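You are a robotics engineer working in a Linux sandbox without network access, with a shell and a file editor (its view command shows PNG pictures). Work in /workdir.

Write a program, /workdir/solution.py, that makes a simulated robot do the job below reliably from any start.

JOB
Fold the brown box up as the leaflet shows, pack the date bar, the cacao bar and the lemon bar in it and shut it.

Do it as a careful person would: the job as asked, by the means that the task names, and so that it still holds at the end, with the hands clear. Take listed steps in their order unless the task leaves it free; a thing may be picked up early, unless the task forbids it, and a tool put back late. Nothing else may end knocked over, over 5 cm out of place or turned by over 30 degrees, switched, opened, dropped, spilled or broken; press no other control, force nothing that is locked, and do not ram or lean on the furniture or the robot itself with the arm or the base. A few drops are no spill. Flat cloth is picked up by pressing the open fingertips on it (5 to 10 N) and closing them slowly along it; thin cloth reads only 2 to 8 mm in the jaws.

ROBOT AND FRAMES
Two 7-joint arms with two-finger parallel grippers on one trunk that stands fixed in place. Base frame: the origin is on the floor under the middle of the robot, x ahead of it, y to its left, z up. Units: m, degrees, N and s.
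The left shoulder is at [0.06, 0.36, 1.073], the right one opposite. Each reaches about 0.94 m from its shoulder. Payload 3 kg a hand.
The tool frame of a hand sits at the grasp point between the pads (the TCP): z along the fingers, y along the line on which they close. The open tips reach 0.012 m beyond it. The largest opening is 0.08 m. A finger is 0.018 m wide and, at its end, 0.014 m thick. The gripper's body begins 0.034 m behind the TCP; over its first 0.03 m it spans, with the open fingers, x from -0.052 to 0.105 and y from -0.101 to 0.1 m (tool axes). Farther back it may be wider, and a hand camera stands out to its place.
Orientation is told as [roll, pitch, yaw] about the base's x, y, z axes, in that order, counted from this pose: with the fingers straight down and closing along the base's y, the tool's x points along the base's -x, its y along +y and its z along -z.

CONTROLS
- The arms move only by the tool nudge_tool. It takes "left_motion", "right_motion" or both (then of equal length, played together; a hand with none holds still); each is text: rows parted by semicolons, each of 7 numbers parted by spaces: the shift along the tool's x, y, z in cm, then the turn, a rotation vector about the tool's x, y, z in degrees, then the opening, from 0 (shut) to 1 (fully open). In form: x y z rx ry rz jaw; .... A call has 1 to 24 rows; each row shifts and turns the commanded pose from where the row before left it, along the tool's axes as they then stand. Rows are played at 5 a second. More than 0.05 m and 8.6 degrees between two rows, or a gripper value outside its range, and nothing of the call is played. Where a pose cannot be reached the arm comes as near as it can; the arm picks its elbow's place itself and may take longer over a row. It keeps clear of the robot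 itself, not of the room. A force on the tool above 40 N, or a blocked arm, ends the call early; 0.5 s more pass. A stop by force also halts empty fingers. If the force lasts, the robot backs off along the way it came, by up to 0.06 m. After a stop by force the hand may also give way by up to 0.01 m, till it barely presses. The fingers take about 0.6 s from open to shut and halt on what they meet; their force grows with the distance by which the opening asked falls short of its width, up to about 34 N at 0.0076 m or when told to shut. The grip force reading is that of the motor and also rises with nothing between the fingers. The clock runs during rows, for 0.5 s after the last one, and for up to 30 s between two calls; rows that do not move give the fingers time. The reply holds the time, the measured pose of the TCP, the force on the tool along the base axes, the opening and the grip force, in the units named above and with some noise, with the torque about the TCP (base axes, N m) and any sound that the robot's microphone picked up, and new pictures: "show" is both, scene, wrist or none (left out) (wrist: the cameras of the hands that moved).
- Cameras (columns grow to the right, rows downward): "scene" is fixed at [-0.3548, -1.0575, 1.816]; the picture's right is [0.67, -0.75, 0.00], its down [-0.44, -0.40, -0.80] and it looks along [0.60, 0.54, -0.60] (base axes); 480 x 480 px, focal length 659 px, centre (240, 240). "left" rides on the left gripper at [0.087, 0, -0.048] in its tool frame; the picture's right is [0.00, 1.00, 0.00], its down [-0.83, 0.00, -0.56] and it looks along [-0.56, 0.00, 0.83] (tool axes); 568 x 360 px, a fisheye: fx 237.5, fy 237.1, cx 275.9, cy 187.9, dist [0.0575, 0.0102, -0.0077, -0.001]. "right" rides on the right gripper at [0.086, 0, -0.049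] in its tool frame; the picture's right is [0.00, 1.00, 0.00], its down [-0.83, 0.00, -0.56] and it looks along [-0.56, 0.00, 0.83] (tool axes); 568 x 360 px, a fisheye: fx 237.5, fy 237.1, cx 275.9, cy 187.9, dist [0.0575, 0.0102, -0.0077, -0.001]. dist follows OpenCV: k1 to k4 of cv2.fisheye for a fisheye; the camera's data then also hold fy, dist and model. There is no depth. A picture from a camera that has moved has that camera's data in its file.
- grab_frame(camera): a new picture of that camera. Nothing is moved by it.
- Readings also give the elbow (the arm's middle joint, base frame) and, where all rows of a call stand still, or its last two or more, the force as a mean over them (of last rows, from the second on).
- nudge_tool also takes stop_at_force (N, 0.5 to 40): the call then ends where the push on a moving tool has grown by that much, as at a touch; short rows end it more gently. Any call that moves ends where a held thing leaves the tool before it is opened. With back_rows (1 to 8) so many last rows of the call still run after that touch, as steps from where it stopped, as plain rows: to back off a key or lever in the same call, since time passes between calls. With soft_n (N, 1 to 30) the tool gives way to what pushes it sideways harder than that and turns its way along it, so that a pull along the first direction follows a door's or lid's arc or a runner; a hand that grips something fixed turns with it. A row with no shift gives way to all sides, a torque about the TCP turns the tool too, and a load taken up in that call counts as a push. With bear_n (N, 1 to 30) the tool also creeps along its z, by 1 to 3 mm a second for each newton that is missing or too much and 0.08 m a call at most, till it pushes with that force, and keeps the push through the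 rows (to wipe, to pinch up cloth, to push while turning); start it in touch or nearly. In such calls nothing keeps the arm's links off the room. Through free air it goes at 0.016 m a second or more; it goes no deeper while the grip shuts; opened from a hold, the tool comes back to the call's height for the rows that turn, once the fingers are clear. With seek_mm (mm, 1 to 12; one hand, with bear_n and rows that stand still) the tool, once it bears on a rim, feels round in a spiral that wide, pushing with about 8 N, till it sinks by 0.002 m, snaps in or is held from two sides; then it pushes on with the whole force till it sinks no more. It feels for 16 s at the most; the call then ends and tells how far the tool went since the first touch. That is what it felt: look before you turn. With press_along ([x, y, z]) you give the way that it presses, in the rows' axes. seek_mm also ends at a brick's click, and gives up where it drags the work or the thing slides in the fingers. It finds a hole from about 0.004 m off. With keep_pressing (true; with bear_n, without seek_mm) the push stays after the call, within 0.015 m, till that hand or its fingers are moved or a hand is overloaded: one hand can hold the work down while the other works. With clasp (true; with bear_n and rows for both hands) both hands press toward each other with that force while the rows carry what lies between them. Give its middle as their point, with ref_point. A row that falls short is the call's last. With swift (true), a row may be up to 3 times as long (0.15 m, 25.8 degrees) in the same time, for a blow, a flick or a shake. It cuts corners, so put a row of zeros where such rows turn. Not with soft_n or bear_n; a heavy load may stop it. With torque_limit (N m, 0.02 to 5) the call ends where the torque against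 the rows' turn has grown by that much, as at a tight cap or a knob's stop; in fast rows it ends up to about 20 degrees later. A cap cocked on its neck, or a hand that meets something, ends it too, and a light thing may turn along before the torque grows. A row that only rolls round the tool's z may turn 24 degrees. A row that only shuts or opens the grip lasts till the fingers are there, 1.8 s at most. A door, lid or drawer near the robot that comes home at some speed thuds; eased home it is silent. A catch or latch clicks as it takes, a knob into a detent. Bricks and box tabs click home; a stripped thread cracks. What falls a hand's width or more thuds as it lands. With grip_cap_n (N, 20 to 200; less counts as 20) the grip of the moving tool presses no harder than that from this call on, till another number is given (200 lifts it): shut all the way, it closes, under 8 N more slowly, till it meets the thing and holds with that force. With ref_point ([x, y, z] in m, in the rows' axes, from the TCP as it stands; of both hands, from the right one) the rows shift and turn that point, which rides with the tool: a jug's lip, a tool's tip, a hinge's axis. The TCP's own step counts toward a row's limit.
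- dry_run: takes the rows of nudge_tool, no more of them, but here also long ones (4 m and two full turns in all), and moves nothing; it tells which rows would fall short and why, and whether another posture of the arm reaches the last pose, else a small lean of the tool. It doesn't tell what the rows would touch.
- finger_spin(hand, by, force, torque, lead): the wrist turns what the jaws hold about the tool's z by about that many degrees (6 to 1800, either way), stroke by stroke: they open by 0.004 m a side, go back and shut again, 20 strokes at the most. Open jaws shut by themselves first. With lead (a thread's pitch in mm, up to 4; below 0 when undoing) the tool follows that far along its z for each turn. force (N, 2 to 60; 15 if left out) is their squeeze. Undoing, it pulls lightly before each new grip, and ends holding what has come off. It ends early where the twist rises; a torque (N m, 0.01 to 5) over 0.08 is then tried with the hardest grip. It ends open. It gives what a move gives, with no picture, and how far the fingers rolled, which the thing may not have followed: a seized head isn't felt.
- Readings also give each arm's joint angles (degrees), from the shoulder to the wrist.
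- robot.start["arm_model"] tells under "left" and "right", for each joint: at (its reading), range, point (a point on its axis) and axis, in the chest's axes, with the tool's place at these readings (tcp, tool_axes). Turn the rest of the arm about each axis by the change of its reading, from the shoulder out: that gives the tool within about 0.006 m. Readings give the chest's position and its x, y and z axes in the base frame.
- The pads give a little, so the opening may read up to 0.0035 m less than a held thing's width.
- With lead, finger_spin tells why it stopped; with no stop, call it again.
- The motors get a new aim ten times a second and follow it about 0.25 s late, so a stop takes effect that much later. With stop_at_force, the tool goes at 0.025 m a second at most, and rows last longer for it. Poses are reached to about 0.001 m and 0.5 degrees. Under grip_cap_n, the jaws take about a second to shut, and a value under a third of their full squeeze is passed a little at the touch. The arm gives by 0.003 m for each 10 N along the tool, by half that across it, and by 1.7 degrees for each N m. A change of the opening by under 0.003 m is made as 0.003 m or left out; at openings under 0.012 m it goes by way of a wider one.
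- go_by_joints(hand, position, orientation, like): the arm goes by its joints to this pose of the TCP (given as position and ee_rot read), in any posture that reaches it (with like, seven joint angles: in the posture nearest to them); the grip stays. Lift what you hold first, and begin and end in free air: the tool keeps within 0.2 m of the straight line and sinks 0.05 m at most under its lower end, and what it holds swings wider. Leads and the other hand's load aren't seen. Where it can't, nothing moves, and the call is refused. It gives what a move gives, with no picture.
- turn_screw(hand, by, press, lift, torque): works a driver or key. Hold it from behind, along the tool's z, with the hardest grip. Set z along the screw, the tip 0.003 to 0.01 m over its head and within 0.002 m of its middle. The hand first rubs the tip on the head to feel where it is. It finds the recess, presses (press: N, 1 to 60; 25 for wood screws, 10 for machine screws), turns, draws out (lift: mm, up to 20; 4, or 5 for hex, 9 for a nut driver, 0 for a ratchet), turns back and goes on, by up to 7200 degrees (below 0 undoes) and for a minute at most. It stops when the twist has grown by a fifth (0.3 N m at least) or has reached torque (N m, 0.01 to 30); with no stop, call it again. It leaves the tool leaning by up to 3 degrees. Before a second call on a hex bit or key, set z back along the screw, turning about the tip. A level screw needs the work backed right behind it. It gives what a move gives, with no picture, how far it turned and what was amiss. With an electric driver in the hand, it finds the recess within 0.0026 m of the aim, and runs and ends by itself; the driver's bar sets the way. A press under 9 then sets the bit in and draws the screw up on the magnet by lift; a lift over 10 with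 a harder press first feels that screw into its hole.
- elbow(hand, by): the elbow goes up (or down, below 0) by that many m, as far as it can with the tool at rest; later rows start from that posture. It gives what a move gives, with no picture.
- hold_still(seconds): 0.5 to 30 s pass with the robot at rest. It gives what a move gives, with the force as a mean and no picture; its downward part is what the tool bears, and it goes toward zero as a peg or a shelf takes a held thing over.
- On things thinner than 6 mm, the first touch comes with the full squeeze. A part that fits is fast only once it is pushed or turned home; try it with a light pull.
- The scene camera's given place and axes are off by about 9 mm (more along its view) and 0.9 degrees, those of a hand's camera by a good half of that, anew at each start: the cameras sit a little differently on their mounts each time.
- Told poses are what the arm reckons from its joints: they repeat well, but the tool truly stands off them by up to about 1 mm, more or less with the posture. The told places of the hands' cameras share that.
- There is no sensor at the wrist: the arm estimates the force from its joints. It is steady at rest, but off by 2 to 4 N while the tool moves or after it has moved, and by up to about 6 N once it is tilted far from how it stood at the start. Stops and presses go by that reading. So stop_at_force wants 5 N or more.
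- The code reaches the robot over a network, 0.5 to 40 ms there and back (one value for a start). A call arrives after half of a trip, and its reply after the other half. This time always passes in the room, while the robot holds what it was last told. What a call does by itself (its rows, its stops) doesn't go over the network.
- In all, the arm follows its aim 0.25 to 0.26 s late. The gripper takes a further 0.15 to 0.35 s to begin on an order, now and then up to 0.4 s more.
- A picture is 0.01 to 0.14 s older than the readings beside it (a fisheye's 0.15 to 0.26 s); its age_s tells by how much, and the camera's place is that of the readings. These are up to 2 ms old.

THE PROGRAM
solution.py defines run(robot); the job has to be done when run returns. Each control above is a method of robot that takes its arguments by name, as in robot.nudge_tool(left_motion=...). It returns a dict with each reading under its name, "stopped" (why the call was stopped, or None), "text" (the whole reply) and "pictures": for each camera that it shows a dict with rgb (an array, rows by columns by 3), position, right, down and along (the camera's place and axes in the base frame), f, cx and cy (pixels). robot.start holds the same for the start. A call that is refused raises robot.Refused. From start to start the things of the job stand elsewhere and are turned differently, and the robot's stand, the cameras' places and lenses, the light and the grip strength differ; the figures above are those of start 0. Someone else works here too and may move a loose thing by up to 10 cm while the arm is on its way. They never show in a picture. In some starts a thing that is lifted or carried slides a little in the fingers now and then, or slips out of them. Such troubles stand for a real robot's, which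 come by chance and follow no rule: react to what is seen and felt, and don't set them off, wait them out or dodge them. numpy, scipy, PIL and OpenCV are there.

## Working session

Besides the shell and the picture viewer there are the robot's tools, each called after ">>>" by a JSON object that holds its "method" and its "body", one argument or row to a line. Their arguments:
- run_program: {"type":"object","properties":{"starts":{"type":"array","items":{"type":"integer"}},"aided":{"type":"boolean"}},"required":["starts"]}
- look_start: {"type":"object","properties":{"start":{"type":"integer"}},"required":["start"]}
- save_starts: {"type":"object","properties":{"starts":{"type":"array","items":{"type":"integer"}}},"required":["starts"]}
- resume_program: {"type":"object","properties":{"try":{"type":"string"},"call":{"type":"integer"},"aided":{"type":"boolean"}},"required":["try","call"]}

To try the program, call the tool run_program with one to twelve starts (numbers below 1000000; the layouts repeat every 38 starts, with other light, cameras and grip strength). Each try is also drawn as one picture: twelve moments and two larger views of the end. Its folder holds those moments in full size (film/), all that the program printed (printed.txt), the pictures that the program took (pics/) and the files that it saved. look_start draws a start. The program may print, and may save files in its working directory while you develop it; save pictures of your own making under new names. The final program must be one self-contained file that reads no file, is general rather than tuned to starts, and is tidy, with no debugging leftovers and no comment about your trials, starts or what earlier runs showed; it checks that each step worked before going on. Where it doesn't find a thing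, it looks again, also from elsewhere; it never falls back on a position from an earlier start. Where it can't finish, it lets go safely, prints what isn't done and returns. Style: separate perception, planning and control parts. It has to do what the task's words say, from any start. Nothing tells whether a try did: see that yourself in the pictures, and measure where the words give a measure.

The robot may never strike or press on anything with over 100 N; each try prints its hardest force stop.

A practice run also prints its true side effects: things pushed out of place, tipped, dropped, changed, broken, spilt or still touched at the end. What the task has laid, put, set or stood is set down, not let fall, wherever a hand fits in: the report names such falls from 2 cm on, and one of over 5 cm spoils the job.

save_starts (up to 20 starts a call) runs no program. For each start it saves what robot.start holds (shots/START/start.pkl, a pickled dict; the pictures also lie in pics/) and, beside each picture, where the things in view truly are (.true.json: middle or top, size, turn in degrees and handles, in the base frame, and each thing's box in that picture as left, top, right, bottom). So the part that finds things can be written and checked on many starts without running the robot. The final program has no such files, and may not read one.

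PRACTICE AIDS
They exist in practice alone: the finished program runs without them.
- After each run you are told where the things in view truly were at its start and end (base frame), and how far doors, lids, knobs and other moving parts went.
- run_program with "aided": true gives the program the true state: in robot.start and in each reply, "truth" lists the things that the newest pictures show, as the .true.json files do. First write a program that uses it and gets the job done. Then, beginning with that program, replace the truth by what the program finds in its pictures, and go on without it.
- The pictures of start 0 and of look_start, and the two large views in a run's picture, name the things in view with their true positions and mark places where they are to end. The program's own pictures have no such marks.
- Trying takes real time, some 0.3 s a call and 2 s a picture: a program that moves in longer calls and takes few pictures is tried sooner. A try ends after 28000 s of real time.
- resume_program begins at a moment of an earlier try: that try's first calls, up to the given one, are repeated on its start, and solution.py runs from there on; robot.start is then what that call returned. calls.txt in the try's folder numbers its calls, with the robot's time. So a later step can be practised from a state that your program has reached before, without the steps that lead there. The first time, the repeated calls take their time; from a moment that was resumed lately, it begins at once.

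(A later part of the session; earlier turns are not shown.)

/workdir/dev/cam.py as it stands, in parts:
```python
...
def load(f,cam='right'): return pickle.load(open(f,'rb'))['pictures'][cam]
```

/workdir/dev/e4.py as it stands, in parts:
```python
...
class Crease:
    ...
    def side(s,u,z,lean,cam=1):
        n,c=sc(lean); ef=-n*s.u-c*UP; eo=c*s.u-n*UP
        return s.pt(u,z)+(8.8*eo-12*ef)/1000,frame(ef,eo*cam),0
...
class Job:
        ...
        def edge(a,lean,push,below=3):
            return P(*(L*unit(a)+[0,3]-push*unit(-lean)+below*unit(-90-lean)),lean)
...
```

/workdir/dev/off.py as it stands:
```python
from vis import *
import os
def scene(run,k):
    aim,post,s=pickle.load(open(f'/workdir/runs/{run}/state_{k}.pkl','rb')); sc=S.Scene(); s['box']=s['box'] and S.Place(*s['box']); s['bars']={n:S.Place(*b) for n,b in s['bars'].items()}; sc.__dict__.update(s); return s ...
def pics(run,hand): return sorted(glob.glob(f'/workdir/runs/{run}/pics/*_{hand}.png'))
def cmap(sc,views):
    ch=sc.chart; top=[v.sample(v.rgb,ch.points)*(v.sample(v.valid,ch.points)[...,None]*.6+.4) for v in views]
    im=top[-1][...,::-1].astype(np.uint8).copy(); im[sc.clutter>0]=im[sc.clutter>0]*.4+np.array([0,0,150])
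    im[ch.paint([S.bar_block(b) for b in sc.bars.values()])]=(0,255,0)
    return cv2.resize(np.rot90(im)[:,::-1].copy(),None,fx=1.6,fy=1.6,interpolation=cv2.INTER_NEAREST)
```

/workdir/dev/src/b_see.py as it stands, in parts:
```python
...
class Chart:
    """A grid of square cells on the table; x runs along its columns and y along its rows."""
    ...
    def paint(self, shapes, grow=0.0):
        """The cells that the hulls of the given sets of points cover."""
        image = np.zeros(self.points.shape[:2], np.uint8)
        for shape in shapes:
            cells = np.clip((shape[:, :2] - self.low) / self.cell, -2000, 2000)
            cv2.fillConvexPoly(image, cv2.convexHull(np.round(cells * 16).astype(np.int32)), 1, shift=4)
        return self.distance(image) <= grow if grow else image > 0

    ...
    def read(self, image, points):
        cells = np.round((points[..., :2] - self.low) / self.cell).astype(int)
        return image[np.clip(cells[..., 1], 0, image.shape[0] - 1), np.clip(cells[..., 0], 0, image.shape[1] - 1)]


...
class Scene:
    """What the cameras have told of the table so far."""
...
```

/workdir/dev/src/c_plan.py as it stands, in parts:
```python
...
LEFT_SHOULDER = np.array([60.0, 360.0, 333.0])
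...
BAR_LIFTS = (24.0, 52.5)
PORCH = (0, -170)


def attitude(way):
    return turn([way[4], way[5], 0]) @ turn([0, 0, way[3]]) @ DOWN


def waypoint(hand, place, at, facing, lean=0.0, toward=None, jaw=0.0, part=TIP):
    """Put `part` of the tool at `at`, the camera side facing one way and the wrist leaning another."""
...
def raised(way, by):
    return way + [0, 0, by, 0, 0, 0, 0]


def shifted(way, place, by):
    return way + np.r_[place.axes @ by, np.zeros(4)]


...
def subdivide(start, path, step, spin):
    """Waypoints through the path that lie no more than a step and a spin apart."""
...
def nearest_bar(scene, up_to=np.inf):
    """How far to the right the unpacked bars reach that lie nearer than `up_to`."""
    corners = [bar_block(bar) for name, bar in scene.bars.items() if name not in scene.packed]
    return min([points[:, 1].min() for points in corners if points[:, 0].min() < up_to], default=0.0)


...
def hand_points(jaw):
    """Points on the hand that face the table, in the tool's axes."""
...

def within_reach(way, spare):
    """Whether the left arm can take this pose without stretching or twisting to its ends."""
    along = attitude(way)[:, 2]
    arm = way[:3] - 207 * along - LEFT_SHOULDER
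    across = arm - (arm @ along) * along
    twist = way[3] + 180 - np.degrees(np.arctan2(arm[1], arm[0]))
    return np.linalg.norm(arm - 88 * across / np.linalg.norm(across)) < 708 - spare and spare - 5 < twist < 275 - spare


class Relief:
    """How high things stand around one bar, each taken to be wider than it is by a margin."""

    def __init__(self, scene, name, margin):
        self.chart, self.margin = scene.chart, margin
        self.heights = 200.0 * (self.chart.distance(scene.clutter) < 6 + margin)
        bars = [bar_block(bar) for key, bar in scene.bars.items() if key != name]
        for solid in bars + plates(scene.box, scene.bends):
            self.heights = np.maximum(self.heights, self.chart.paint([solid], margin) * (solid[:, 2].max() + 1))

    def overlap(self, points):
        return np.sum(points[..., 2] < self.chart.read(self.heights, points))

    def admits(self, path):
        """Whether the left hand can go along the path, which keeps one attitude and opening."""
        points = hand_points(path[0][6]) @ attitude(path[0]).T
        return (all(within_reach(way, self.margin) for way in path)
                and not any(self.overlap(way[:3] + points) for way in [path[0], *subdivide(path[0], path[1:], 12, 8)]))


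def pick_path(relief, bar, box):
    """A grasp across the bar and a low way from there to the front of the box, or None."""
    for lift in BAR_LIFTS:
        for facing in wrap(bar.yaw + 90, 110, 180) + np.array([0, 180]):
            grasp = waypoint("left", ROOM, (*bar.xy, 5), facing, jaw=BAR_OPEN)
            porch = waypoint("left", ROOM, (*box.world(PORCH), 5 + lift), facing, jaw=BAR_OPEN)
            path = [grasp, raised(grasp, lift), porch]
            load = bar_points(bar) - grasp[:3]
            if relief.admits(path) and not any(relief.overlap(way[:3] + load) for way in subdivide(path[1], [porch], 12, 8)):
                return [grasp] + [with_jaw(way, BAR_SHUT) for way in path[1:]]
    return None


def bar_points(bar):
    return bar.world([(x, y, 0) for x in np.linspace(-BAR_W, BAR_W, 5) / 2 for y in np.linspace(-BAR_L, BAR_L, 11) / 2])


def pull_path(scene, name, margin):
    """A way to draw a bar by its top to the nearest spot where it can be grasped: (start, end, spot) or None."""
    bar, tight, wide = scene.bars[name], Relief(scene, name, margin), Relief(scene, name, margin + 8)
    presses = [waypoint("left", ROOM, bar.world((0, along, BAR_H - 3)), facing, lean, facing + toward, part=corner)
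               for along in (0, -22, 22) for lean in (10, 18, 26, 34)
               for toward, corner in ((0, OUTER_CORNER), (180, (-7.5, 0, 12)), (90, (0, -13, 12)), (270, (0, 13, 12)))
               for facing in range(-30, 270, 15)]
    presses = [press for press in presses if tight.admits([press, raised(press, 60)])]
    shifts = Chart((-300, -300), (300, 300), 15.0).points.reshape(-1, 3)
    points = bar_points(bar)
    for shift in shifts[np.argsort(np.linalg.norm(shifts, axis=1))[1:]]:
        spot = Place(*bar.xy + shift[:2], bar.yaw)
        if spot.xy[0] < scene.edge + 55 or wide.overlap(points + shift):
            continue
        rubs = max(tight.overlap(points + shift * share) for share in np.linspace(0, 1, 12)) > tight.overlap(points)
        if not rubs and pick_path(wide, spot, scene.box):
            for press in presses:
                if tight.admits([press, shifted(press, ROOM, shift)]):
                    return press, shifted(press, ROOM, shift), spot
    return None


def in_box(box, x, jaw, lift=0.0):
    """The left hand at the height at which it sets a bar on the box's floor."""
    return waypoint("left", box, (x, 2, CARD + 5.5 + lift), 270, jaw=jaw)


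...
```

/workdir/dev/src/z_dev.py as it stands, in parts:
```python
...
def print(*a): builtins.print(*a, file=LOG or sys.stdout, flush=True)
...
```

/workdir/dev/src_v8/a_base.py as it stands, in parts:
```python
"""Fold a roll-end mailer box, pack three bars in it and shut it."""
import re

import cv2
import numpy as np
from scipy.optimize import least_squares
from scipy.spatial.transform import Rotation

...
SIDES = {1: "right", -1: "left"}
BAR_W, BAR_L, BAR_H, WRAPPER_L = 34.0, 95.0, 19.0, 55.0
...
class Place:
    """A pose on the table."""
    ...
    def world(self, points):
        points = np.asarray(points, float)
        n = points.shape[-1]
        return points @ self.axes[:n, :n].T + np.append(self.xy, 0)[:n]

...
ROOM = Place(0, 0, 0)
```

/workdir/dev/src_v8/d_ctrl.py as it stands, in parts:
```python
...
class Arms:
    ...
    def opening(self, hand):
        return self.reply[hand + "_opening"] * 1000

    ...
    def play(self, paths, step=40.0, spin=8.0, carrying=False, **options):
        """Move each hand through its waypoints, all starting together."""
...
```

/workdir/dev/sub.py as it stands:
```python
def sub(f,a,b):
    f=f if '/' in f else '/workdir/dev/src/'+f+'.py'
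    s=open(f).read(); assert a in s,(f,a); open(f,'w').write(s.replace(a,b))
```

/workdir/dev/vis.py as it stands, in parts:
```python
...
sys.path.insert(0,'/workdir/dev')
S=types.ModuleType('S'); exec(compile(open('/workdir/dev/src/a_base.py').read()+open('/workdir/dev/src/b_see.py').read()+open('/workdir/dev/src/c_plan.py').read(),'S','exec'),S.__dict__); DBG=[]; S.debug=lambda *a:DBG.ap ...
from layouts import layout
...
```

View /workdir/dev/v/a.png

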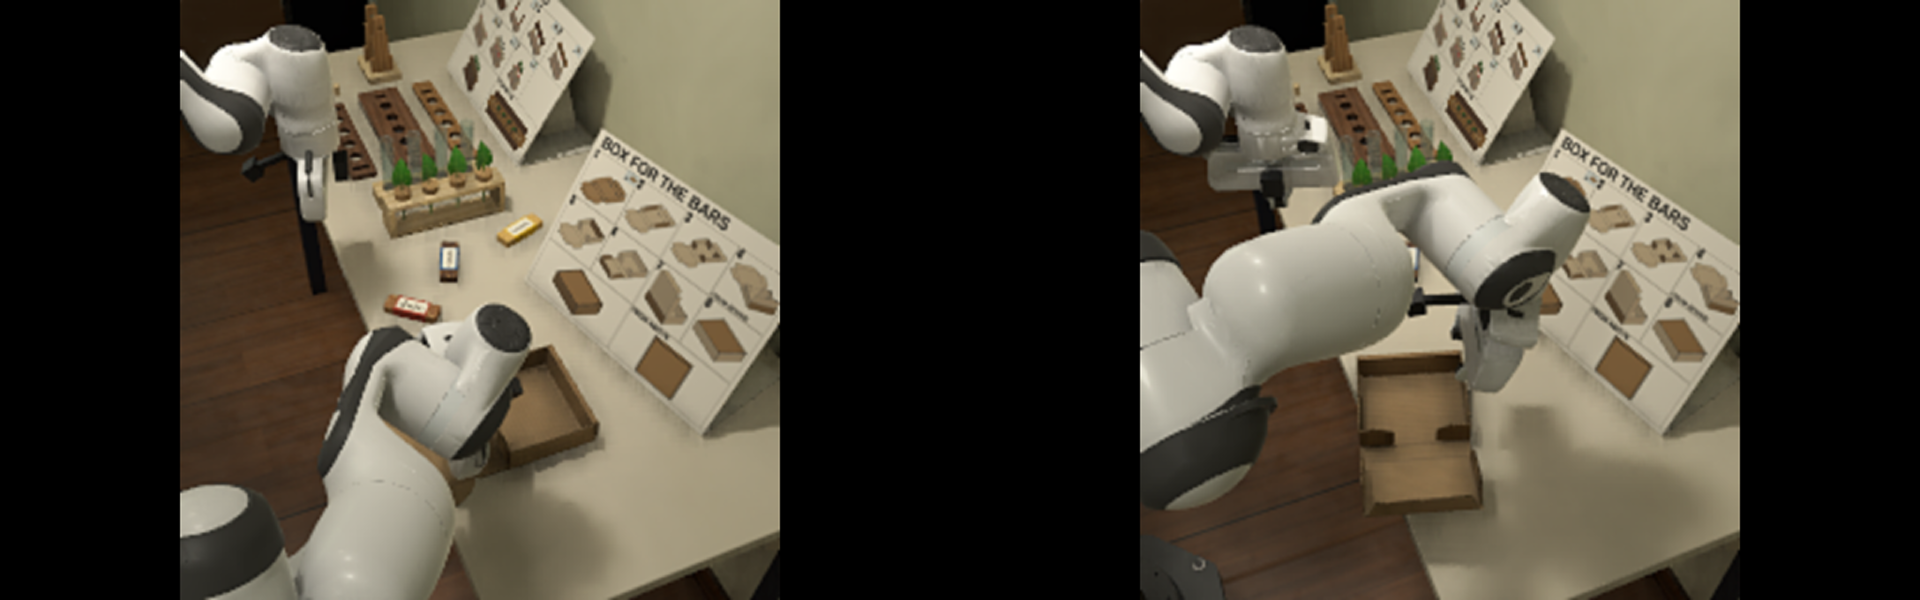

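```bash
cd /workdir/dev; cat sub.py; python3 - <<'E'
import re
p='/workdir/dev/src/c_plan.py'; s=open(p).read()
a=s.index('def within_reach'); b=s.index('class Relief')
s=s[:a]+'''def wrist_joint(way):
    """The middle of the left arm's wrist joint in this pose, and its axis, which points to the forearm's side."""
    along = attitude(way)[:, 2]
    arm = way[:3] - 207 * along - LEFT_SHOULDER
    across = arm - (arm @ along) * along
    across /= np.linalg.norm(across)
    return way[:3] - 207 * along - 88 * across, np.cross(across, along)


def within_reach(way, spare):
    """Whether the left arm can take this pose without stretching or twisting to its ends."""
    arm = wrist_joint(way)[0] - LEFT_SHOULDER
    twist = way[3] + 180 - np.degrees(np.arctan2(arm[1], arm[0]))
    return np.linalg.norm(arm) < 708 - spare and spare - 5 < twist < 275 - spare


'''+s[b:]
s=s.replace('self.heights = 200.0 *','self.heights = CLUTTER_H *')
s=s.replace('PORCH = (0, -170)','PORCH = (0, -170)\nCLUTTER_H = 158.0')
a=s.index('    def admits(self'); b=s.index('def pick_path')
s=s[:a]+'''    def admits(self, path):
        """Whether the left hand can go along the path, which keeps one attitude and opening."""
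        if not all(within_reach(way, self.margin) for way in path):
            return False
        points = hand_points(path[0][6]) @ attitude(path[0]).T
        middle, axis = wrist_joint(path[0])
        housing = middle - path[0][:3] + np.outer(np.arange(-50, 131, 20), axis) - [0, 0, 48]
        points = np.vstack([points, housing])
        return not any(self.overlap(way[:3] + points) for way in [path[0], *subdivide(path[0], path[1:], 12, 8)])


'''+s[b:]
a=s.index('def pull_path'); b=s.index('def in_box')
s=s[:a]+'''def presses(bar):
    """Poses in which the lowest corner of a fingertip bears on the bar's top, the surest first."""
    spots = [(0, 0)] + [(x, y) for x in (0, -9, 9) for y in (-28, 28)]
    for jaw, at, lean, toward, facing in product((0, 70), spots, (12, 20, 28, 35), range(90, 271, 18), range(-30, 270, 15)):
        way = waypoint("left", ROOM, bar.world((*at, BAR_H - 3)), facing, lean, toward, jaw, (0, 0, 0))
        corners = np.array([(x, side * (jaw / 2 + 13), 12) for x in (-8, 8) for side in SIDES]) @ attitude(way).T
        yield shifted(way, ROOM, -corners[corners[:, 2].argmin()])


def free_spots(scene, name, margin):
    """The shifts, the shortest first, that slide a bar freely to where it can be grasped."""
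    bar, tight, wide = scene.bars[name], Relief(scene, name, margin), Relief(scene, name, margin + 8)
    shifts = Chart((-300, -300), (300, 300), 15.0).points.reshape(-1, 3)
    points = bar_points(bar)
    for shift in shifts[np.argsort(np.linalg.norm(shifts, axis=1))[1:]]:
        spot = Place(*bar.xy + shift[:2], bar.yaw)
        if spot.xy[0] < scene.edge + 55 or wide.overlap(points + shift):
            continue
        rubs = max(tight.overlap(points + shift * share) for share in np.linspace(0, 1, 12)) > tight.overlap(points)
        if not rubs and pick_path(wide, spot, scene.box):
            yield shift


def pull_path(scene, name, margin):
    """A way to draw a bar by its top to where it can be grasped: the first pose and the shift, or None."""
    relief = Relief(scene, name, margin)
    shifts = list(islice(free_spots(scene, name, margin), 40))
    for press in presses(scene.bars[name]):
        if relief.admits([press, raised(press, 60)]):
            for shift in shifts:
                if relief.admits([press, shifted(press, ROOM, shift)]):
                    return press, shift
    return None


'''+s[b:]
open(p,'w').write(s)
p='/workdir/dev/src/a_base.py'; s=open(p).read()
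s=s.replace('import re\n','import re\nfrom itertools import islice, product\n').replace('from scipy.optimize import least_squares\n','')
open(p,'w').write(s)
E
grep -n least_squares src/*.py
cat > t.py <<'E'
from off import *
import time
keep=pickle.load(open('/tmp/keep.pkl','rb'))
def mk(s):
    k=keep[s]; sc=S.Scene(); sc.clutter=k['clutter']; sc.bars={n:S.Place(*b) for n,b in k['bars'].items()}; sc.box=S.Place(*k['box']); sc.bends=k['bends']; sc.edge=k['edge']; return sc
for s,name,at in ((37,'lemon',None),(13,'cacao',None),(8,'lemon',None),(13,'cacao',(893,84,-59)),(13,'cacao',(871,51,5))):
    sc=mk(s)
    for n in S.BAR_NAMES:
        if n!=name: del sc.bars[n]
    if at: sc.bars[name]=S.Place(*at)
    bar=sc.bars[name]
    for m in (4,1):
        t=time.time(); q=S.pull_path(sc,name,m); print(s,at,m,q and (q[0].round(),q[1]),round(time.time()-t,1))
        r=S.Relief(sc,name,m); print('   ',sum(r.admits([p,S.raised(p,60)]) for p in S.presses(bar)))
E
OMP_NUM_THREADS=1 python3 t.py
```

```text
def sub(f,a,b):
    f=f if '/' in f else '/workdir/dev/src/'+f+'.py'
    s=open(f).read(); assert a in s,(f,a); open(f,'w').write(s.replace(a,b))
37 None 4 (array([852., 167.,  34., -45.,  21., -28.,   0.]), array([-120.,  -60.,   -0.])) 2.3
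    12
37 None 1 (array([854., 169.,  33., -45.,  16., -23.,   0.]), array([-120.,  -60.,   -0.])) 2.6
    31
13 None 4 (array([847.,  82.,  33.,  60.,   9., -27.,   0.]), array([-120.,  -45.,   -0.])) 1.9
    3
13 None 1 (array([849.,  91.,  33.,  60.,   9., -27.,   0.]), array([-105.,  -45.,   -0.])) 1.3
    6
8 None 4 (array([ 884.,  128.,   32., -180.,   11.,  -33.,    0.]), array([-105.,   15.,   -0.])) 1.6
    4
8 None 1 (array([ 887.,  126.,   34., -195.,   11.,  -33.,    0.]), array([-105.,   15.,   -0.])) 1.6
    14
13 (893, 84, -59) 4 None 2.7
    0
13 (893, 84, -59) 1 None 3.0
    0
13 (871, 51, 5) 4 (array([866.,  76.,  34.,  60.,  11., -33.,   0.]), array([-120.,  -30.,   -0.])) 1.5
    1
13 (871, 51, 5) 1 (array([866.,  76.,  34.,  60.,  11., -33.,   0.]), array([-120.,  -30.,   -0.])) 1.6
    1
```

```bash
cd /workdir/dev; python3 - <<'E'
from sub import sub
sub('c_plan','self.chart.paint([solid], margin)','self.chart.paint([solid], max(margin, 1))')
sub('c_plan','for y in (-28, 28)]','for y in (-31, 31)]')
sub('e_job','''        plan = pull_path(scene, name, 4) or pull_path(scene, name, 1)
''','''        plan = pull_path(scene, name, 4) or pull_path(scene, name, 1) or pull_path(scene, name, -3)
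''')
sub('e_job','''        start, end, scene.bars[name] = plan
''','''        (start, shift), bar = plan, scene.bars[name]
        end, scene.bars[name] = shifted(start, ROOM, shift), Place(*bar.xy + shift[:2], bar.yaw)
''')
E
sed -i 's/for m in (4,1):/for m in (4,1,-3):/' t.py; OMP_NUM_THREADS=1 python3 t.py
```

```text
37 None 4 (array([849., 166.,  34., -45.,  21., -28.,   0.]), array([-120.,  -60.,   -0.])) 2.7
    18
37 None 1 (array([851., 168.,  33., -45.,  16., -23.,   0.]), array([-120.,  -60.,   -0.])) 2.6
    40
37 None -3 (array([878., 190.,  32.,  75.,   6., -19.,   0.]), array([-120.,  -45.,   -0.])) 0.9
    122
13 None 4 (array([844.,  83.,  33.,  60.,   9., -27.,   0.]), array([-120.,  -45.,   -0.])) 2.0
    4
13 None 1 (array([846.,  89.,  33.,  60.,  21., -28.,   0.]), array([-105.,  -45.,   -0.])) 1.3
    11
13 None -3 (array([874.,  82.,  34.,  60.,  11., -33.,   0.]), array([-105.,  -45.,   -0.])) 1.0
    42
8 None 4 (array([ 885.,  124.,   34., -195.,   11.,  -33.,    0.]), array([-105.,   15.,   -0.])) 1.8
    5
8 None 1 (array([ 885.,  124.,   34., -195.,   11.,  -33.,    0.]), array([-105.,   15.,   -0.])) 1.6
    24
8 None -3 (array([ 889.,   97.,   30., -180.,   -0.,  -35.,    0.]), array([-105.,    0.,   -0.])) 0.9
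    58
13 (893, 84, -59) 4 None 2.5
    0
13 (893, 84, -59) 1 (array([868.,  73.,  34.,  60.,  11., -33.,   0.]), array([-135.,  -45.,   -0.])) 1.2
    1
13 (893, 84, -59) -3 (array([868.,  73.,  34.,  60.,  11., -33.,   0.]), array([-120.,  -45.,   -0.])) 1.3
    1
13 (871, 51, 5) 4 None 2.4
    0
13 (871, 51, 5) 1 (array([866.,  79.,  34.,  60.,  11., -33.,   0.]), array([-120.,  -30.,   -0.])) 1.2
    1
13 (871, 51, 5) -3 (array([ 867.,   63.,   31., -165.,   11.,  -33.,    0.]), array([-120.,  -30.,   -0.])) 0.7
    11
```

```bash
cd /workdir/dev; python3 - <<'E'
from sub import sub
sub('d_ctrl','''                self.play({hand: path}, 20)
            except Halt:
                continue''','''                self.play({hand: path}, 20, grip_cap_n=200)
            except Halt:
                continue''')
E
cat /tmp/l.sh; cd /workdir; export OMP_NUM_THREADS=1; time (W=200 bash /tmp/l.sh 1 0 99 "verb=1,v=1" > /tmp/o1.txt 2>&1); grep -v "^[a-z]* *t [0-9]" /tmp/o1.txt | grep -v "^      \." | cut -c1-200 | head -120
```

```text
cd /workdir; python3 dev/loc.py "$@" 2>&1 | sed 's/np.float64//g' | cut -c1-${W:-260}
== 0 finding the box and the bars t 0.1
Traceback (most recent call last):
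  File "/workdir/dev/loc.py", line 19, in <module>
    try: sol.run(s)
         ~~~~~~~^^^
  File "sol", line 1519, in run
  File "sol", line 1061, in survey
  File "sol", line 1009, in step_aside
  File "sol", line 1006, in aside
  File "sol", line 572, in lane
TypeError: unsupported operand type(s) for +: 'NoneType' and 'int'
real	0m1.726s
user	0m1.576s
sys	0m0.099s
```

```bash
cd /workdir/dev; python3 - <<'E'
from sub import sub
sub('c_plan','''def nearest_bar(scene, up_to=np.inf):
    """How far to the right the unpacked bars reach that lie nearer than `up_to`."""''','''def nearest_bar(scene, depth=np.inf):
    """How far to the right the unpacked bars reach that lie within `depth` of the table's edge."""''')
sub('c_plan','points[:, 0].min() < up_to]','points[:, 0].min() < scene.edge + depth]')
sub('c_plan','nearest_bar(scene, scene.edge + 160)','nearest_bar(scene, 160)')
sub('c_plan','nearest_bar(scene, edge + 220)','nearest_bar(scene, 220)')
E
cd /workdir; export OMP_NUM_THREADS=1; time (W=200 bash /tmp/l.sh 1 0 99 "verb=1,v=1" > /tmp/o1.txt 2>&1); grep -v "^[a-z]* *t [0-9]" /tmp/o1.txt | grep -v "^      \." | cut -c1-200 | head -120
```

```text
== 0 finding the box and the bars t 0.1
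    BARS d(613.0, 153.5, 143.0 deg)e(0.0 -0.5 0) c(695.5, 129.5, -6.0 deg)e(0.5 0.5 0) l(809.5, 140.5, 88.5 deg)e(1.5 -0.5 2)
   -- hand gap (9,) arm gap (218, 2.1, (6, 4), '12,0,9,141,0,38,22', '17,4,4,129,3,47,26') touch {} maxF 3
== 1 folding up the first side t 27.5
         {'base|right_finger1': 2.7, 'back_wall|right_finger-1': 6.7}
         {'base|right_finger1': 1.1, 'back_wall|right_finger-1': 7.2}
    LOOK t 42 (615.8, -195.8, 175.4 deg) err(0.1 0.1 0.0)
         {'base|right_finger1': 14.4}
         {'base|right_finger1': 13.5, 'left_finger-1|right_side': 3.7}
         {'base|right_front_ear': 11.2, 'base|right_back_ear': 12.4, 'base|right_finger1': 13.3, 'left_finger-1|right_side': 8.1, 'front_wall|right_front_ear': 4.4, 'back_wall|right_back_ear': 4.6}
    LOOK t 68 (622.0, -196.1, 173.7 deg) err(-0.0 0.1 0.0) rs=68/64/64
   -- hand gap (29, 56.5, 'left_body', 'right_body') arm gap (38, 59.5, (6, 4), '53,26,-2,108,-38,31,77', '-7,39,15,111,8,34,-112') touch {} maxF 15
== 2 folding up the second side t 68.3
         {'right_pad1_1|right_side': 13.5, 'right_pad1_2|right_side': 18.2, 'right_pad-1_1|right_side': 18.5, 'right_pad-1_2|right_side': 13.7}
         {'right_pad1_1|right_side': 13.8, 'right_pad1_2|right_side': 18.3, 'right_pad-1_1|right_side': 18.2, 'right_pad-1_2|right_side': 13.7}
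    LOOK t 84 (531.9, -185.7, 268.4 deg) err(0.3 -0.0 0.0)
         {'right_pad1_1|right_side': 19.3, 'right_pad1_2|right_side': 13.2, 'right_pad-1_1|right_side': 12.7, 'right_pad-1_2|right_side': 18.8}
         {'right_pad1_1|right_side': 20.0, 'right_pad1_2|right_side': 12.5, 'right_pad-1_1|right_side': 11.9, 'right_pad-1_2|right_side': 19.5}
    LOOK t 97 (531.3, -185.3, 268.6 deg) err(0.2 -0.2 -0.0)
         {'right_pad1_1|right_side': 19.6, 'right_pad1_2|right_side': 13.0, 'right_pad-1_1|right_side': 12.4, 'right_pad-1_2|right_side': 19.0}
         {'right_pad1_1|right_side': 19.5, 'right_pad1_2|right_side': 13.1, 'right_pad-1_1|right_side': 12.5, 'right_pad-1_2|right_side': 18.8}
    LOOK t 110 (531.6, -185.6, 268.6 deg) err(0.1 -0.1 0.1)
         {'right_pad1_1|right_side': 19.3, 'right_pad1_2|right_side': 13.2, 'right_pad-1_1|right_side': 12.7, 'right_pad-1_2|right_side': 18.8}
         {'right_pad1_1|right_side': 20.3, 'right_pad1_2|right_side': 12.3, 'right_pad-1_1|right_side': 11.6, 'right_pad-1_2|right_side': 19.6}
    LOOK t 124 (531.7, -185.7, 268.6 deg) err(0.1 -0.1 0.0)
         {'base|right_finger1': 16.4}
         {'base|right_finger1': 16.3, 'left_finger1|left_side': 3.4}
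         {'base|left_front_ear': 27.1, 'base|left_back_ear': 30.0, 'base|right_finger1': 16.0, 'left_finger1|left_side': 11.9, 'front_wall|left_front_ear': 5.9, 'back_wall|left_back_ear': 6.3}
    LOOK t 145 (532.5, -188.6, 269.8 deg) err(0.1 0.1 -0.0) rs=68/63/64
   -- hand gap (58, 136.1, 'left_block', 'right_block') arm gap (53, 135.9, (6, 4), '31,42,18,113,40,10,-86', '3,33,10,130,1,15,-77') touch {} maxF 17
== 3 turning in the ears t 145.2
         {'right_pad1_1|right_side': 19.4, 'right_pad1_2|right_side': 13.1, 'right_pad-1_1|right_side': 12.6, 'right_pad-1_2|right_side': 18.8}
         {'right_pad1_1|right_side': 20.1, 'right_pad1_2|right_side': 12.5, 'right_pad-1_1|right_side': 11.9, 'right_pad-1_2|right_side': 19.4}
    LOOK t 158 (531.9, -185.4, 268.5 deg) err(0.2 0.0 -0.1) ls=68/64/64
         {'right_pad1_1|right_side': 19.2, 'right_pad1_2|right_side': 13.3, 'right_pad-1_1|right_side': 12.8, 'right_pad-1_2|right_side': 18.7}
         {'right_pad1_1|right_side': 20.1, 'right_pad1_2|right_side': 12.5, 'right_pad-1_1|right_side': 11.9, 'right_pad-1_2|right_side': 19.5}
    LOOK t 172 (531.9, -185.2, 268.5 deg) err(0.2 0.1 -0.1) ls=68/63/63
         {'right_pad1_1|right_side': 19.4, 'right_pad1_2|right_side': 13.1, 'right_pad-1_1|right_side': 12.5, 'right_pad-1_2|right_side': 18.8}
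         {'right_pad1_1|right_side': 20.2, 'right_pad1_2|right_side': 12.4, 'right_pad-1_1|right_side': 11.8, 'right_pad-1_2|right_side': 19.5}
    LOOK t 185 (531.7, -185.2, 268.5 deg) err(0.1 0.0 0.0) ls=68/63/62
         {'right_pad1_1|right_side': 19.1, 'right_pad1_2|right_side': 13.3, 'right_pad-1_1|right_side': 12.8, 'right_pad-1_2|right_side': 18.6}
         {'right_pad1_1|right_side': 20.0, 'right_pad1_2|right_side': 12.5, 'right_pad-1_1|right_side': 12.0, 'right_pad-1_2|right_side': 19.4}
    LOOK t 198 (531.8, -185.9, 268.7 deg) err(0.2 0.0 -0.0) rs=68/64/64 ls=68/63/62
         {'left_pad1_1|left_side': 14.0, 'left_pad1_2|left_side': 17.6, 'left_pad-1_1|left_side': 18.0, 'left_pad-1_2|left_side': 14.4}
         {'right_front_ear|right_pad1_1': 1.0, 'left_pad1_1|left_side': 13.1, 'left_pad1_2|left_side': 18.9, 'left_pad-1_1|left_side': 18.8, 'left_pad-1_2|left_side': 13.1}
         {'right_pad-1_1|right_side': 18.3, 'right_pad-1_2|right_side': 16.9, 'right_front_ear|right_pad1_1': 16.5, 'right_front_ear|right_pad1_2': 16.4, 'left_pad1_1|left_side': 20.0, 'left_pad1_2|le
    LOOK t 226 (535.3, -187.6, 270.7 deg) err(0.0 0.1 -0.0) rs=68/62/62
         {'right_pad1_1|right_side': 20.0, 'right_pad1_2|right_side': 12.7, 'right_pad-1_1|right_side': 12.0, 'right_pad-1_2|right_side': 19.2}
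         {'right_pad1_1|right_side': 20.1, 'right_pad1_2|right_side': 12.5, 'right_pad-1_1|right_side': 11.8, 'right_pad-1_2|right_side': 19.5}
    LOOK t 239 (532.2, -185.8, 268.5 deg) err(0.0 -0.0 -0.1)
         {'right_pad1_1|right_side': 19.3, 'right_pad1_2|right_side': 13.2, 'right_pad-1_1|right_side': 12.6, 'right_pad-1_2|right_side': 18.8}
         {'right_pad1_1|right_side': 20.1, 'right_pad1_2|right_side': 12.5, 'right_pad-1_1|right_side': 11.9, 'right_pad-1_2|right_side': 19.4}
    LOOK t 253 (531.7, -185.3, 268.6 deg) err(-0.0 -0.0 -0.0) ls=68/64/63
         {'right_pad1_1|right_side': 19.5, 'right_pad1_2|right_side': 13.0, 'right_pad-1_1|right_side': 12.4, 'right_pad-1_2|right_side': 18.9}
         {'right_pad1_1|right_side': 20.1, 'right_pad1_2|right_side': 12.5, 'right_pad-1_1|right_side': 11.8, 'right_pad-1_2|right_side': 19.5}
    LOOK t 266 (531.8, -185.9, 268.6 deg) err(0.1 0.1 -0.0) ls=68/64/62
         {'right_pad1_1|right_side': 19.3, 'right_pad1_2|right_side': 13.1, 'right_pad-1_1|right_side': 12.6, 'right_pad-1_2|right_side': 18.8}
         {'right_pad1_1|right_side': 20.0, 'right_pad1_2|right_side': 12.5, 'right_pad-1_1|right_side': 11.9, 'right_pad-1_2|right_side': 19.4}
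    LOOK t 279 (531.7, -185.8, 268.5 deg) err(-0.0 0.0 0.0) ls=68/63/62
         {'right_pad1_1|right_side': 17.3, 'right_pad1_2|right_side': 14.7, 'right_pad-1_1|right_side': 14.6, 'right_pad-1_2|right_side': 17.2}
         {'right_pad1_1|right_side': 18.5, 'right_pad1_2|right_side': 13.3, 'right_pad-1_1|right_side': 13.4, 'right_pad-1_2|right_side': 18.6, 'left_back_ear|left_pad-1_1': 1.0}
         {'right_pad1_1|right_side': 13.7, 'right_pad1_2|right_side': 17.6, 'right_pad-1_1|right_side': 18.2, 'right_pad-1_2|right_side': 14.4, 'left_pad1_1|left_side': 19.7, 'left_pad1_2|left_side': 
    LOOK t 306 (529.3, -184.1, 270.0 deg) err(0.0 0.1 -0.1) ls=68/65/64
         {'right_pad1_1|right_side': 19.7, 'right_pad1_2|right_side': 12.9, 'right_pad-1_1|right_side': 12.3, 'right_pad-1_2|right_side': 19.0}
         {'right_pad1_1|right_side': 20.3, 'right_pad1_2|right_side': 12.4, 'right_pad-1_1|right_side': 11.7, 'right_pad-1_2|right_side': 19.5}
    LOOK t 320 (531.5, -185.7, 268.6 deg) err(-0.0 0.1 0.0) ls=68/64/63
         {'right_pad1_1|right_side': 19.2, 'right_pad1_2|right_side': 13.2, 'right_pad-1_1|right_side': 12.7, 'right_pad-1_2|right_side': 18.7}
         {'right_pad1_1|right_side': 19.9, 'right_pad1_2|right_side': 12.6, 'right_pad-1_1|right_side': 12.0, 'right_pad-1_2|right_side': 19.3}
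    LOOK t 333 (531.6, -185.6, 268.5 deg) err(-0.0 0.0 0.0) ls=68/63/62
         {'right_pad1_1|right_side': 19.3, 'right_pad1_2|right_side': 13.2, 'right_pad-1_1|right_side': 12.6, 'right_pad-1_2|right_side': 18.8}
         {'right_pad1_1|right_side': 20.1, 'right_pad1_2|right_side': 12.5, 'right_pad-1_1|right_side': 11.8, 'right_pad-1_2|right_side': 19.5}
    LOOK t 346 (532.0, -185.4, 268.5 deg) err(0.2 0.1 0.0) ls=68/64/62
         {'right_pad1_1|right_side': 19.6, 'right_pad1_2|right_side': 13.0, 'right_pad-1_1|right_side': 12.4, 'right_pad-1_2|right_side': 18.9}
         {'right_pad1_1|right_side': 20.3, 'right_pad1_2|right_side': 12.4, 'right_pad-1_1|right_side': 11.7, 'right_pad-1_2|right_side': 19.6}
    LOOK t 359 (531.6, -185.4, 268.5 deg) err(-0.1 -0.0 -0.1) ls=68/63/62
         {'left_pad1_1|left_side': 14.4, 'left_pad1_2|left_side': 17.4, 'left_pad-1_1|left_side': 17.5, 'left_pad-1_2|left_side': 14.6}
         {'right_back_ear|right_pad1_1': 1.0, 'left_pad1_1|left_side': 13.7, 'left_pad1_2|left_side': 18.3, 'left_pad-1_1|left_side': 18.2, 'left_pad-1_2|left_side': 13.6}
         {'right_pad-1_1|right_side': 19.8, 'right_pad-1_2|right_side': 15.2, 'right_back_ear|right_pad1_1': 19.4, 'right_back_ear|right_pad1_2': 13.7, 'left_pad1_1|left_side': 17.7, 'left_pad1_2|left
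    LOOK t 386 (529.7, -187.1, 267.2 deg) err(0.0 0.1 0.0) rs=68/63/63
         {'right_pad1_1|right_side': 19.1, 'right_pad1_2|right_side': 13.3, 'right_pad-1_1|right_side': 12.8, 'right_pad-1_2|right_side': 18.6}
         {'right_pad1_1|right_side': 19.6, 'right_pad1_2|right_side': 12.8, 'right_pad-1_1|right_side': 12.4, 'right_pad-1_2|right_side': 19.2}
    LOOK t 399 (531.0, -185.9, 268.6 deg) err(-0.2 -0.0 0.0)
         {'right_pad1_1|right_side': 19.2, 'right_pad1_2|right_side': 13.2, 'right_pad-1_1|right_side': 12.7, 'right_pad-1_2|right_side': 18.8}
         {'right_pad1_1|right_side': 19.8, 'right_pad1_2|right_side': 12.7, 'right_pad-1_1|right_side': 12.2, 'right_pad-1_2|right_side': 19.3}
    LOOK t 412 (532.0, -186.2, 268.6 deg) err(0.1 -0.1 0.0) ls=68/64/63
         {'right_pad1_1|right_side': 19.3, 'right_pad1_2|right_side': 13.1, 'right_pad-1_1|right_side': 12.7, 'right_pad-1_2|right_side': 18.8}
         {'right_pad1_1|right_side': 19.9, 'right_pad1_2|right_side': 12.6, 'right_pad-1_1|right_side': 12.0, 'right_pad-1_2|right_side': 19.3}
    LOOK t 426 (531.5, -185.9, 268.6 deg) err(-0.1 -0.0 0.0) ls=68/63/63
         {'right_pad1_1|right_side': 19.0, 'right_pad1_2|right_side': 13.4, 'right_pad-1_1|right_side': 12.9, 'right_pad-1_2|right_side': 18.6}
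         {'right_pad1_1|right_side': 20.0, 'right_pad1_2|right_side': 12.6, 'right_pad-1_1|right_side': 12.0, 'right_pad-1_2|right_side': 19.4}
    LOOK t 439 (531.8, -185.8, 268.6 deg) err(0.1 0.0 0.0) ls=68/63/62
         {'right_pad1_1|right_side': 17.8, 'right_pad1_2|right_side': 14.5, 'right_pad-1_1|right_side': 14.1, 'right_pad-1_2|right_side': 17.5}
         {'right_pad1_1|right_side': 18.8, 'right_pad1_2|right_side': 13.1, 'right_pad-1_1|right_side': 13.2, 'right_pad-1_2|right_side': 18.8, 'left_front_ear|left_pad-1_1': 1.0}
         {'right_pad1_1|right_side': 12.2, 'right_pad1_2|right_side': 18.6, 'right_pad-1_1|right_side': 19.7, 'right_pad-1_2|right_side': 13.3, 'left_pad1_1|left_side': 19.2, 'left_pad1_2|left_side': 
    LOOK t 466 (535.2, -184.5, 266.6 deg) err(-0.1 -0.0 0.0) ls=68/63/62 rfe=92/88/88
   -- hand gap (9,) arm gap (115, 291.7, (5, 5), '34,47,6,97,14,28,25', '-5,23,21,141,95,5,-80') touch {} maxF 8
== 4 raising the front wall t 465.8
         {'right_pad1_1|right_side': 19.5, 'right_pad1_2|right_side': 13.0, 'right_pad-1_1|right_side': 12.4, 'right_pad-1_2|right_side': 18.9}
         {'right_pad1_1|right_side': 19.3, 'right_pad1_2|right_side': 13.0, 'right_pad-1_1|right_side': 12.7, 'right_pad-1_2|right_side': 19.0}
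    LOOK t 479 (531.7, -186.3, 268.6 deg) err(-0.0 -0.0 -0.0) ls=68/64/62 rfe=92/88/88
         {'right_pad1_1|right_side': 19.3, 'right_pad1_2|right_side': 13.2, 'right_pad-1_1|right_side': 12.6, 'right_pad-1_2|right_side': 18.8}
         {'right_pad1_1|right_side': 20.0, 'right_pad1_2|right_side': 12.6, 'right_pad-1_1|right_side': 11.9, 'right_pad-1_2|right_side': 19.4}
    LOOK t 493 (531.7, -185.5, 268.5 deg) err(-0.1 -0.0 0.1) ls=68/64/62 rfe=92/88/88
         {'right_pad1_1|right_side': 19.3, 'right_pad1_2|right_side': 13.2, 'right_pad-1_1|right_side': 12.6, 'right_pad-1_2|right_side': 18.8}
         {'right_pad1_1|right_side': 20.2, 'right_pad1_2|right_side': 12.4, 'right_pad-1_1|right_side': 11.8, 'right_pad-1_2|right_side': 19.5}
    LOOK t 506 (531.9, -185.6, 268.5 deg) err(-0.0 0.0 0.0) ls=68/64/61 rfe=92/88/88
         {'right_pad1_1|right_side': 19.0, 'right_pad1_2|right_side': 13.4, 'right_pad-1_1|right_side': 12.9, 'right_pad-1_2|right_side': 18.5}
         {'right_pad1_1|right_side': 20.0, 'right_pad1_2|right_side': 12.6, 'right_pad-1_1|right_side': 12.0, 'right_pad-1_2|right_side': 19.4}
    LOOK t 519 (531.8, -185.5, 268.5 deg) err(-0.1 0.0 0.0) ls=68/64/61 rfe=92/88/88 lfe=92/88/89
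         {'right_pad1_1|right_side': 17.8, 'right_pad1_2|right_side': 14.5, 'right_pad-1_1|right_side': 14.2, 'right_pad-1_2|right_side': 17.5}
         {'right_pad1_1|right_side': 18.3, 'right_pad1_2|right_side': 14.3, 'right_pad-1_1|right_side': 13.6, 'right_pad-1_2|right_side': 17.6}
         {'right_pad1_1|right_side': 18.8, 'right_pad1_2|right_side': 13.5, 'right_pad-1_1|right_side': 13.1, 'right_pad-1_2|right_side': 18.5, 'inner_wall|left_finger-1': 3.7}
         {'right_pad1_1|right_side': 20.3, 'right_pad1_2|right_side': 12.1, 'right_pad-1_1|right_side': 11.6, 'right_pad-1_2|right_side': 19.9, 'inner_wall|left_finger1': 2.0}
    LOOK t 548 (536.8, -184.2, 266.5 deg) err(0.0 -0.0 -0.0) ls=68/61/60 rfe=92/88/87 lbe=92/92/88
   -- hand gap (9,) arm gap (122, 535.3, (6, 5), '83,41,-33,119,-30,-10,94', '1,31,3,122,28,39,-17') touch {} maxF 7
== 5 rolling the front wall over the ears t 548.0
         {'right_pad1_1|right_side': 12.9, 'right_pad1_2|right_side': 18.5, 'right_pad-1_1|right_side': 19.0, 'right_pad-1_2|right_side': 13.4}
         {'right_pad1_1|right_side': 14.1, 'right_pad1_2|right_side': 18.1, 'right_pad-1_1|right_side': 17.9, 'right_pad-1_2|right_side': 13.8}
    LOOK t 564 (639.8, -195.3, 163.5 deg) err(0.0 -0.1 0.0) ls=68/64/60 lbe=92/92/88 lfe=92/88/89 fw=38/33/32
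         {'right_pad1_1|right_side': 13.2, 'right_pad1_2|right_side': 18.5, 'right_pad-1_1|right_side': 18.8, 'right_pad-1_2|right_side': 13.5}
real	3m48.884s
user	3m47.925s
sys	0m0.261s
```

```bash
grep -E "^==|--|>|TROUBLE|BARS|Trace|Error" /tmp/o1.txt | cut -c1-220 | tail -40; tail -3 /tmp/o1.txt | cut -c1-300
```

```text
== 0 finding the box and the bars t 0.1
    BARS d(613.0, 153.5, 143.0 deg)e(0.0 -0.5 0) c(695.5, 129.5, -6.0 deg)e(0.5 0.5 0) l(809.5, 140.5, 88.5 deg)e(1.5 -0.5 2)
   -- hand gap (9,) arm gap (218, 2.1, (6, 4), '12,0,9,141,0,38,22', '17,4,4,129,3,47,26') touch {} maxF 3
== 1 folding up the first side t 27.5
   -- hand gap (29, 56.5, 'left_body', 'right_body') arm gap (38, 59.5, (6, 4), '53,26,-2,108,-38,31,77', '-7,39,15,111,8,34,-112') touch {} maxF 15
== 2 folding up the second side t 68.3
   -- hand gap (58, 136.1, 'left_block', 'right_block') arm gap (53, 135.9, (6, 4), '31,42,18,113,40,10,-86', '3,33,10,130,1,15,-77') touch {} maxF 17
== 3 turning in the ears t 145.2
   -- hand gap (9,) arm gap (115, 291.7, (5, 5), '34,47,6,97,14,28,25', '-5,23,21,141,95,5,-80') touch {} maxF 8
== 4 raising the front wall t 465.8
   -- hand gap (9,) arm gap (122, 535.3, (6, 5), '83,41,-33,119,-30,-10,94', '1,31,3,122,28,39,-17') touch {} maxF 7
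== 5 rolling the front wall over the ears t 548.0
  > sound: click
   -- hand gap (15, 626.9, 'left_body', 'right_wrist') arm gap (88, 627.5, (5, 4), '35,64,-1,60,32,50,-1', '-9,44,16,105,0,27,-69') touch {} maxF 28
== 6 folding the lid's flap and wings t 687.4
   -- hand gap (32, 740.5, 'left_block', 'right_block') arm gap (50, 718.9, (6, 4), '72,23,-18,120,-31,12,86', '-10,31,20,127,16,32,-185') touch {} maxF 19
== 7 raising the back wall t 773.2
   -- hand gap (9,) arm gap (81, 807.1, (6, 6), '40,55,1,82,-1,41,-65', '-2,5,17,142,58,28,-109') touch {('lid_flap', 'right_body'): ((2.3), 799.7), ('lid_flap', 'right_block'): ((2.0), 809.5)} maxF 1
== 8 packing the bars t 820.0
    BARS d(613.0, 154.5, 143.0 deg)e(0.0 0.5 0) c(695.5, 129.5, -6.0 deg)e(0.5 0.5 0) l(809.5, 140.5, 88.5 deg)e(1.5 -0.5 2)
    BARS d(613.0, 154.5, 143.0 deg)e(0.0 0.5 0) c(695.5, 129.5, -6.0 deg)e(0.5 0.5 0) l(809.5, 140.5, 88.5 deg)e(1.5 -0.5 2)
    BARS d(550.0, -128.5, 163.0 deg)e(-0.3 1.8 0) c(695.5, 129.5, -6.0 deg)e(0.5 0.5 0) l(809.5, 140.5, 88.5 deg)e(1.5 -0.5 2)
    BARS d(550.0, -128.5, 163.0 deg)e(-0.3 1.8 0) c(695.5, 129.5, 174.5 deg)e(0.5 0.5 0) l(809.5, 140.5, 88.5 deg)e(1.5 -0.5 2)
    BARS d(550.0, -128.5, 163.0 deg)e(-1.6 2.1 0) c(652.5, -160.0, 162.5 deg)e(1.0 2.0 -1) l(809.5, 140.5, 88.5 deg)e(1.5 -0.5 2)
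    BARS d(550.0, -128.5, 163.0 deg)e(-1.6 2.1 0) c(652.5, -160.0, 162.5 deg)e(1.0 2.0 -1) l(803.5, 140.5, 87.0 deg)e(0.5 -0.5 0)
    BARS d(550.0, -128.5, 163.0 deg)e(-1.6 2.1 0) c(652.5, -160.0, 162.5 deg)e(1.0 2.0 -1) l(797.5, 138.5, 87.0 deg)e(0.6 0.3 -0)
    BARS d(550.0, -128.5, 163.0 deg)e(-1.6 2.1 0) c(652.5, -160.0, 162.5 deg)e(1.0 2.0 -1) l(794.5, 138.5, 87.0 deg)e(0.3 0.3 -0)
    BARS d(550.0, -128.5, 163.0 deg)e(-1.6 2.1 0) c(652.5, -160.0, 162.5 deg)e(1.0 2.0 -1) l(794.0, 138.5, 87.0 deg)e(-0.2 0.3 -0)
    BARS d(550.0, -128.5, 163.0 deg)e(4.0 0.5 -0) c(652.5, -160.0, 162.5 deg)e(0.4 2.2 -1) l(599.5, -144.0, 161.5 deg)e(0.5 1.9 -2)
   -- hand gap (9,) arm gap (236, 855.9, (6, 4), '32,42,14,84,-12,54,-56', '-12,0,-9,141,0,38,-5') touch {} maxF 4
== 9 shutting the lid t 985.5
   -- hand gap (26, 1008.3, 'left_block', 'right_body') arm gap (80, 1008.5, (5, 4), '28,46,7,92,25,37,-93', '8,28,9,127,60,18,-23') touch {} maxF 9
== 10 end t 1021.0
   -- hand gap (26, 1008.3, 'left_block', 'right_body') arm gap (80, 1008.5, (5, 4), '28,46,7,92,25,37,-93', '8,28,9,127,60,18,-23') touch {} maxF 9
== 10 end t 1021.0
sim t 1024 real 228 {'rs': 90, 'ls': 90, 'rfe': 90, 'lfe': 90, 'rbe': 90, 'lbe': 90, 'fw': 90, 'wt': 90, 'iw': 90, 'bw': 89, 'l': 92, 'rw': 88, 'lw': 88, 'f': 87}
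```

```bash
cd /workdir; cp -r dev/src dev/src_v9; python3 dev/loc.py build 0 99 1; wc -l solution.py; cat /tmp/f.sh
```

```text
1521 solution.py
sed -E 's/\| l e\(([^)]*)\) F\(([^)]*)\) w([^ ]*) g[0-9]+ \| r e\(([^)]*)\) F\(([^)]*)\) w([^ ]*) g[0-9]+/l(\2) w\3 r(\5) w\6/; s/^ *//; s/ deg//g; s/  +/ /g' | cut -c1-${W:-200}
```

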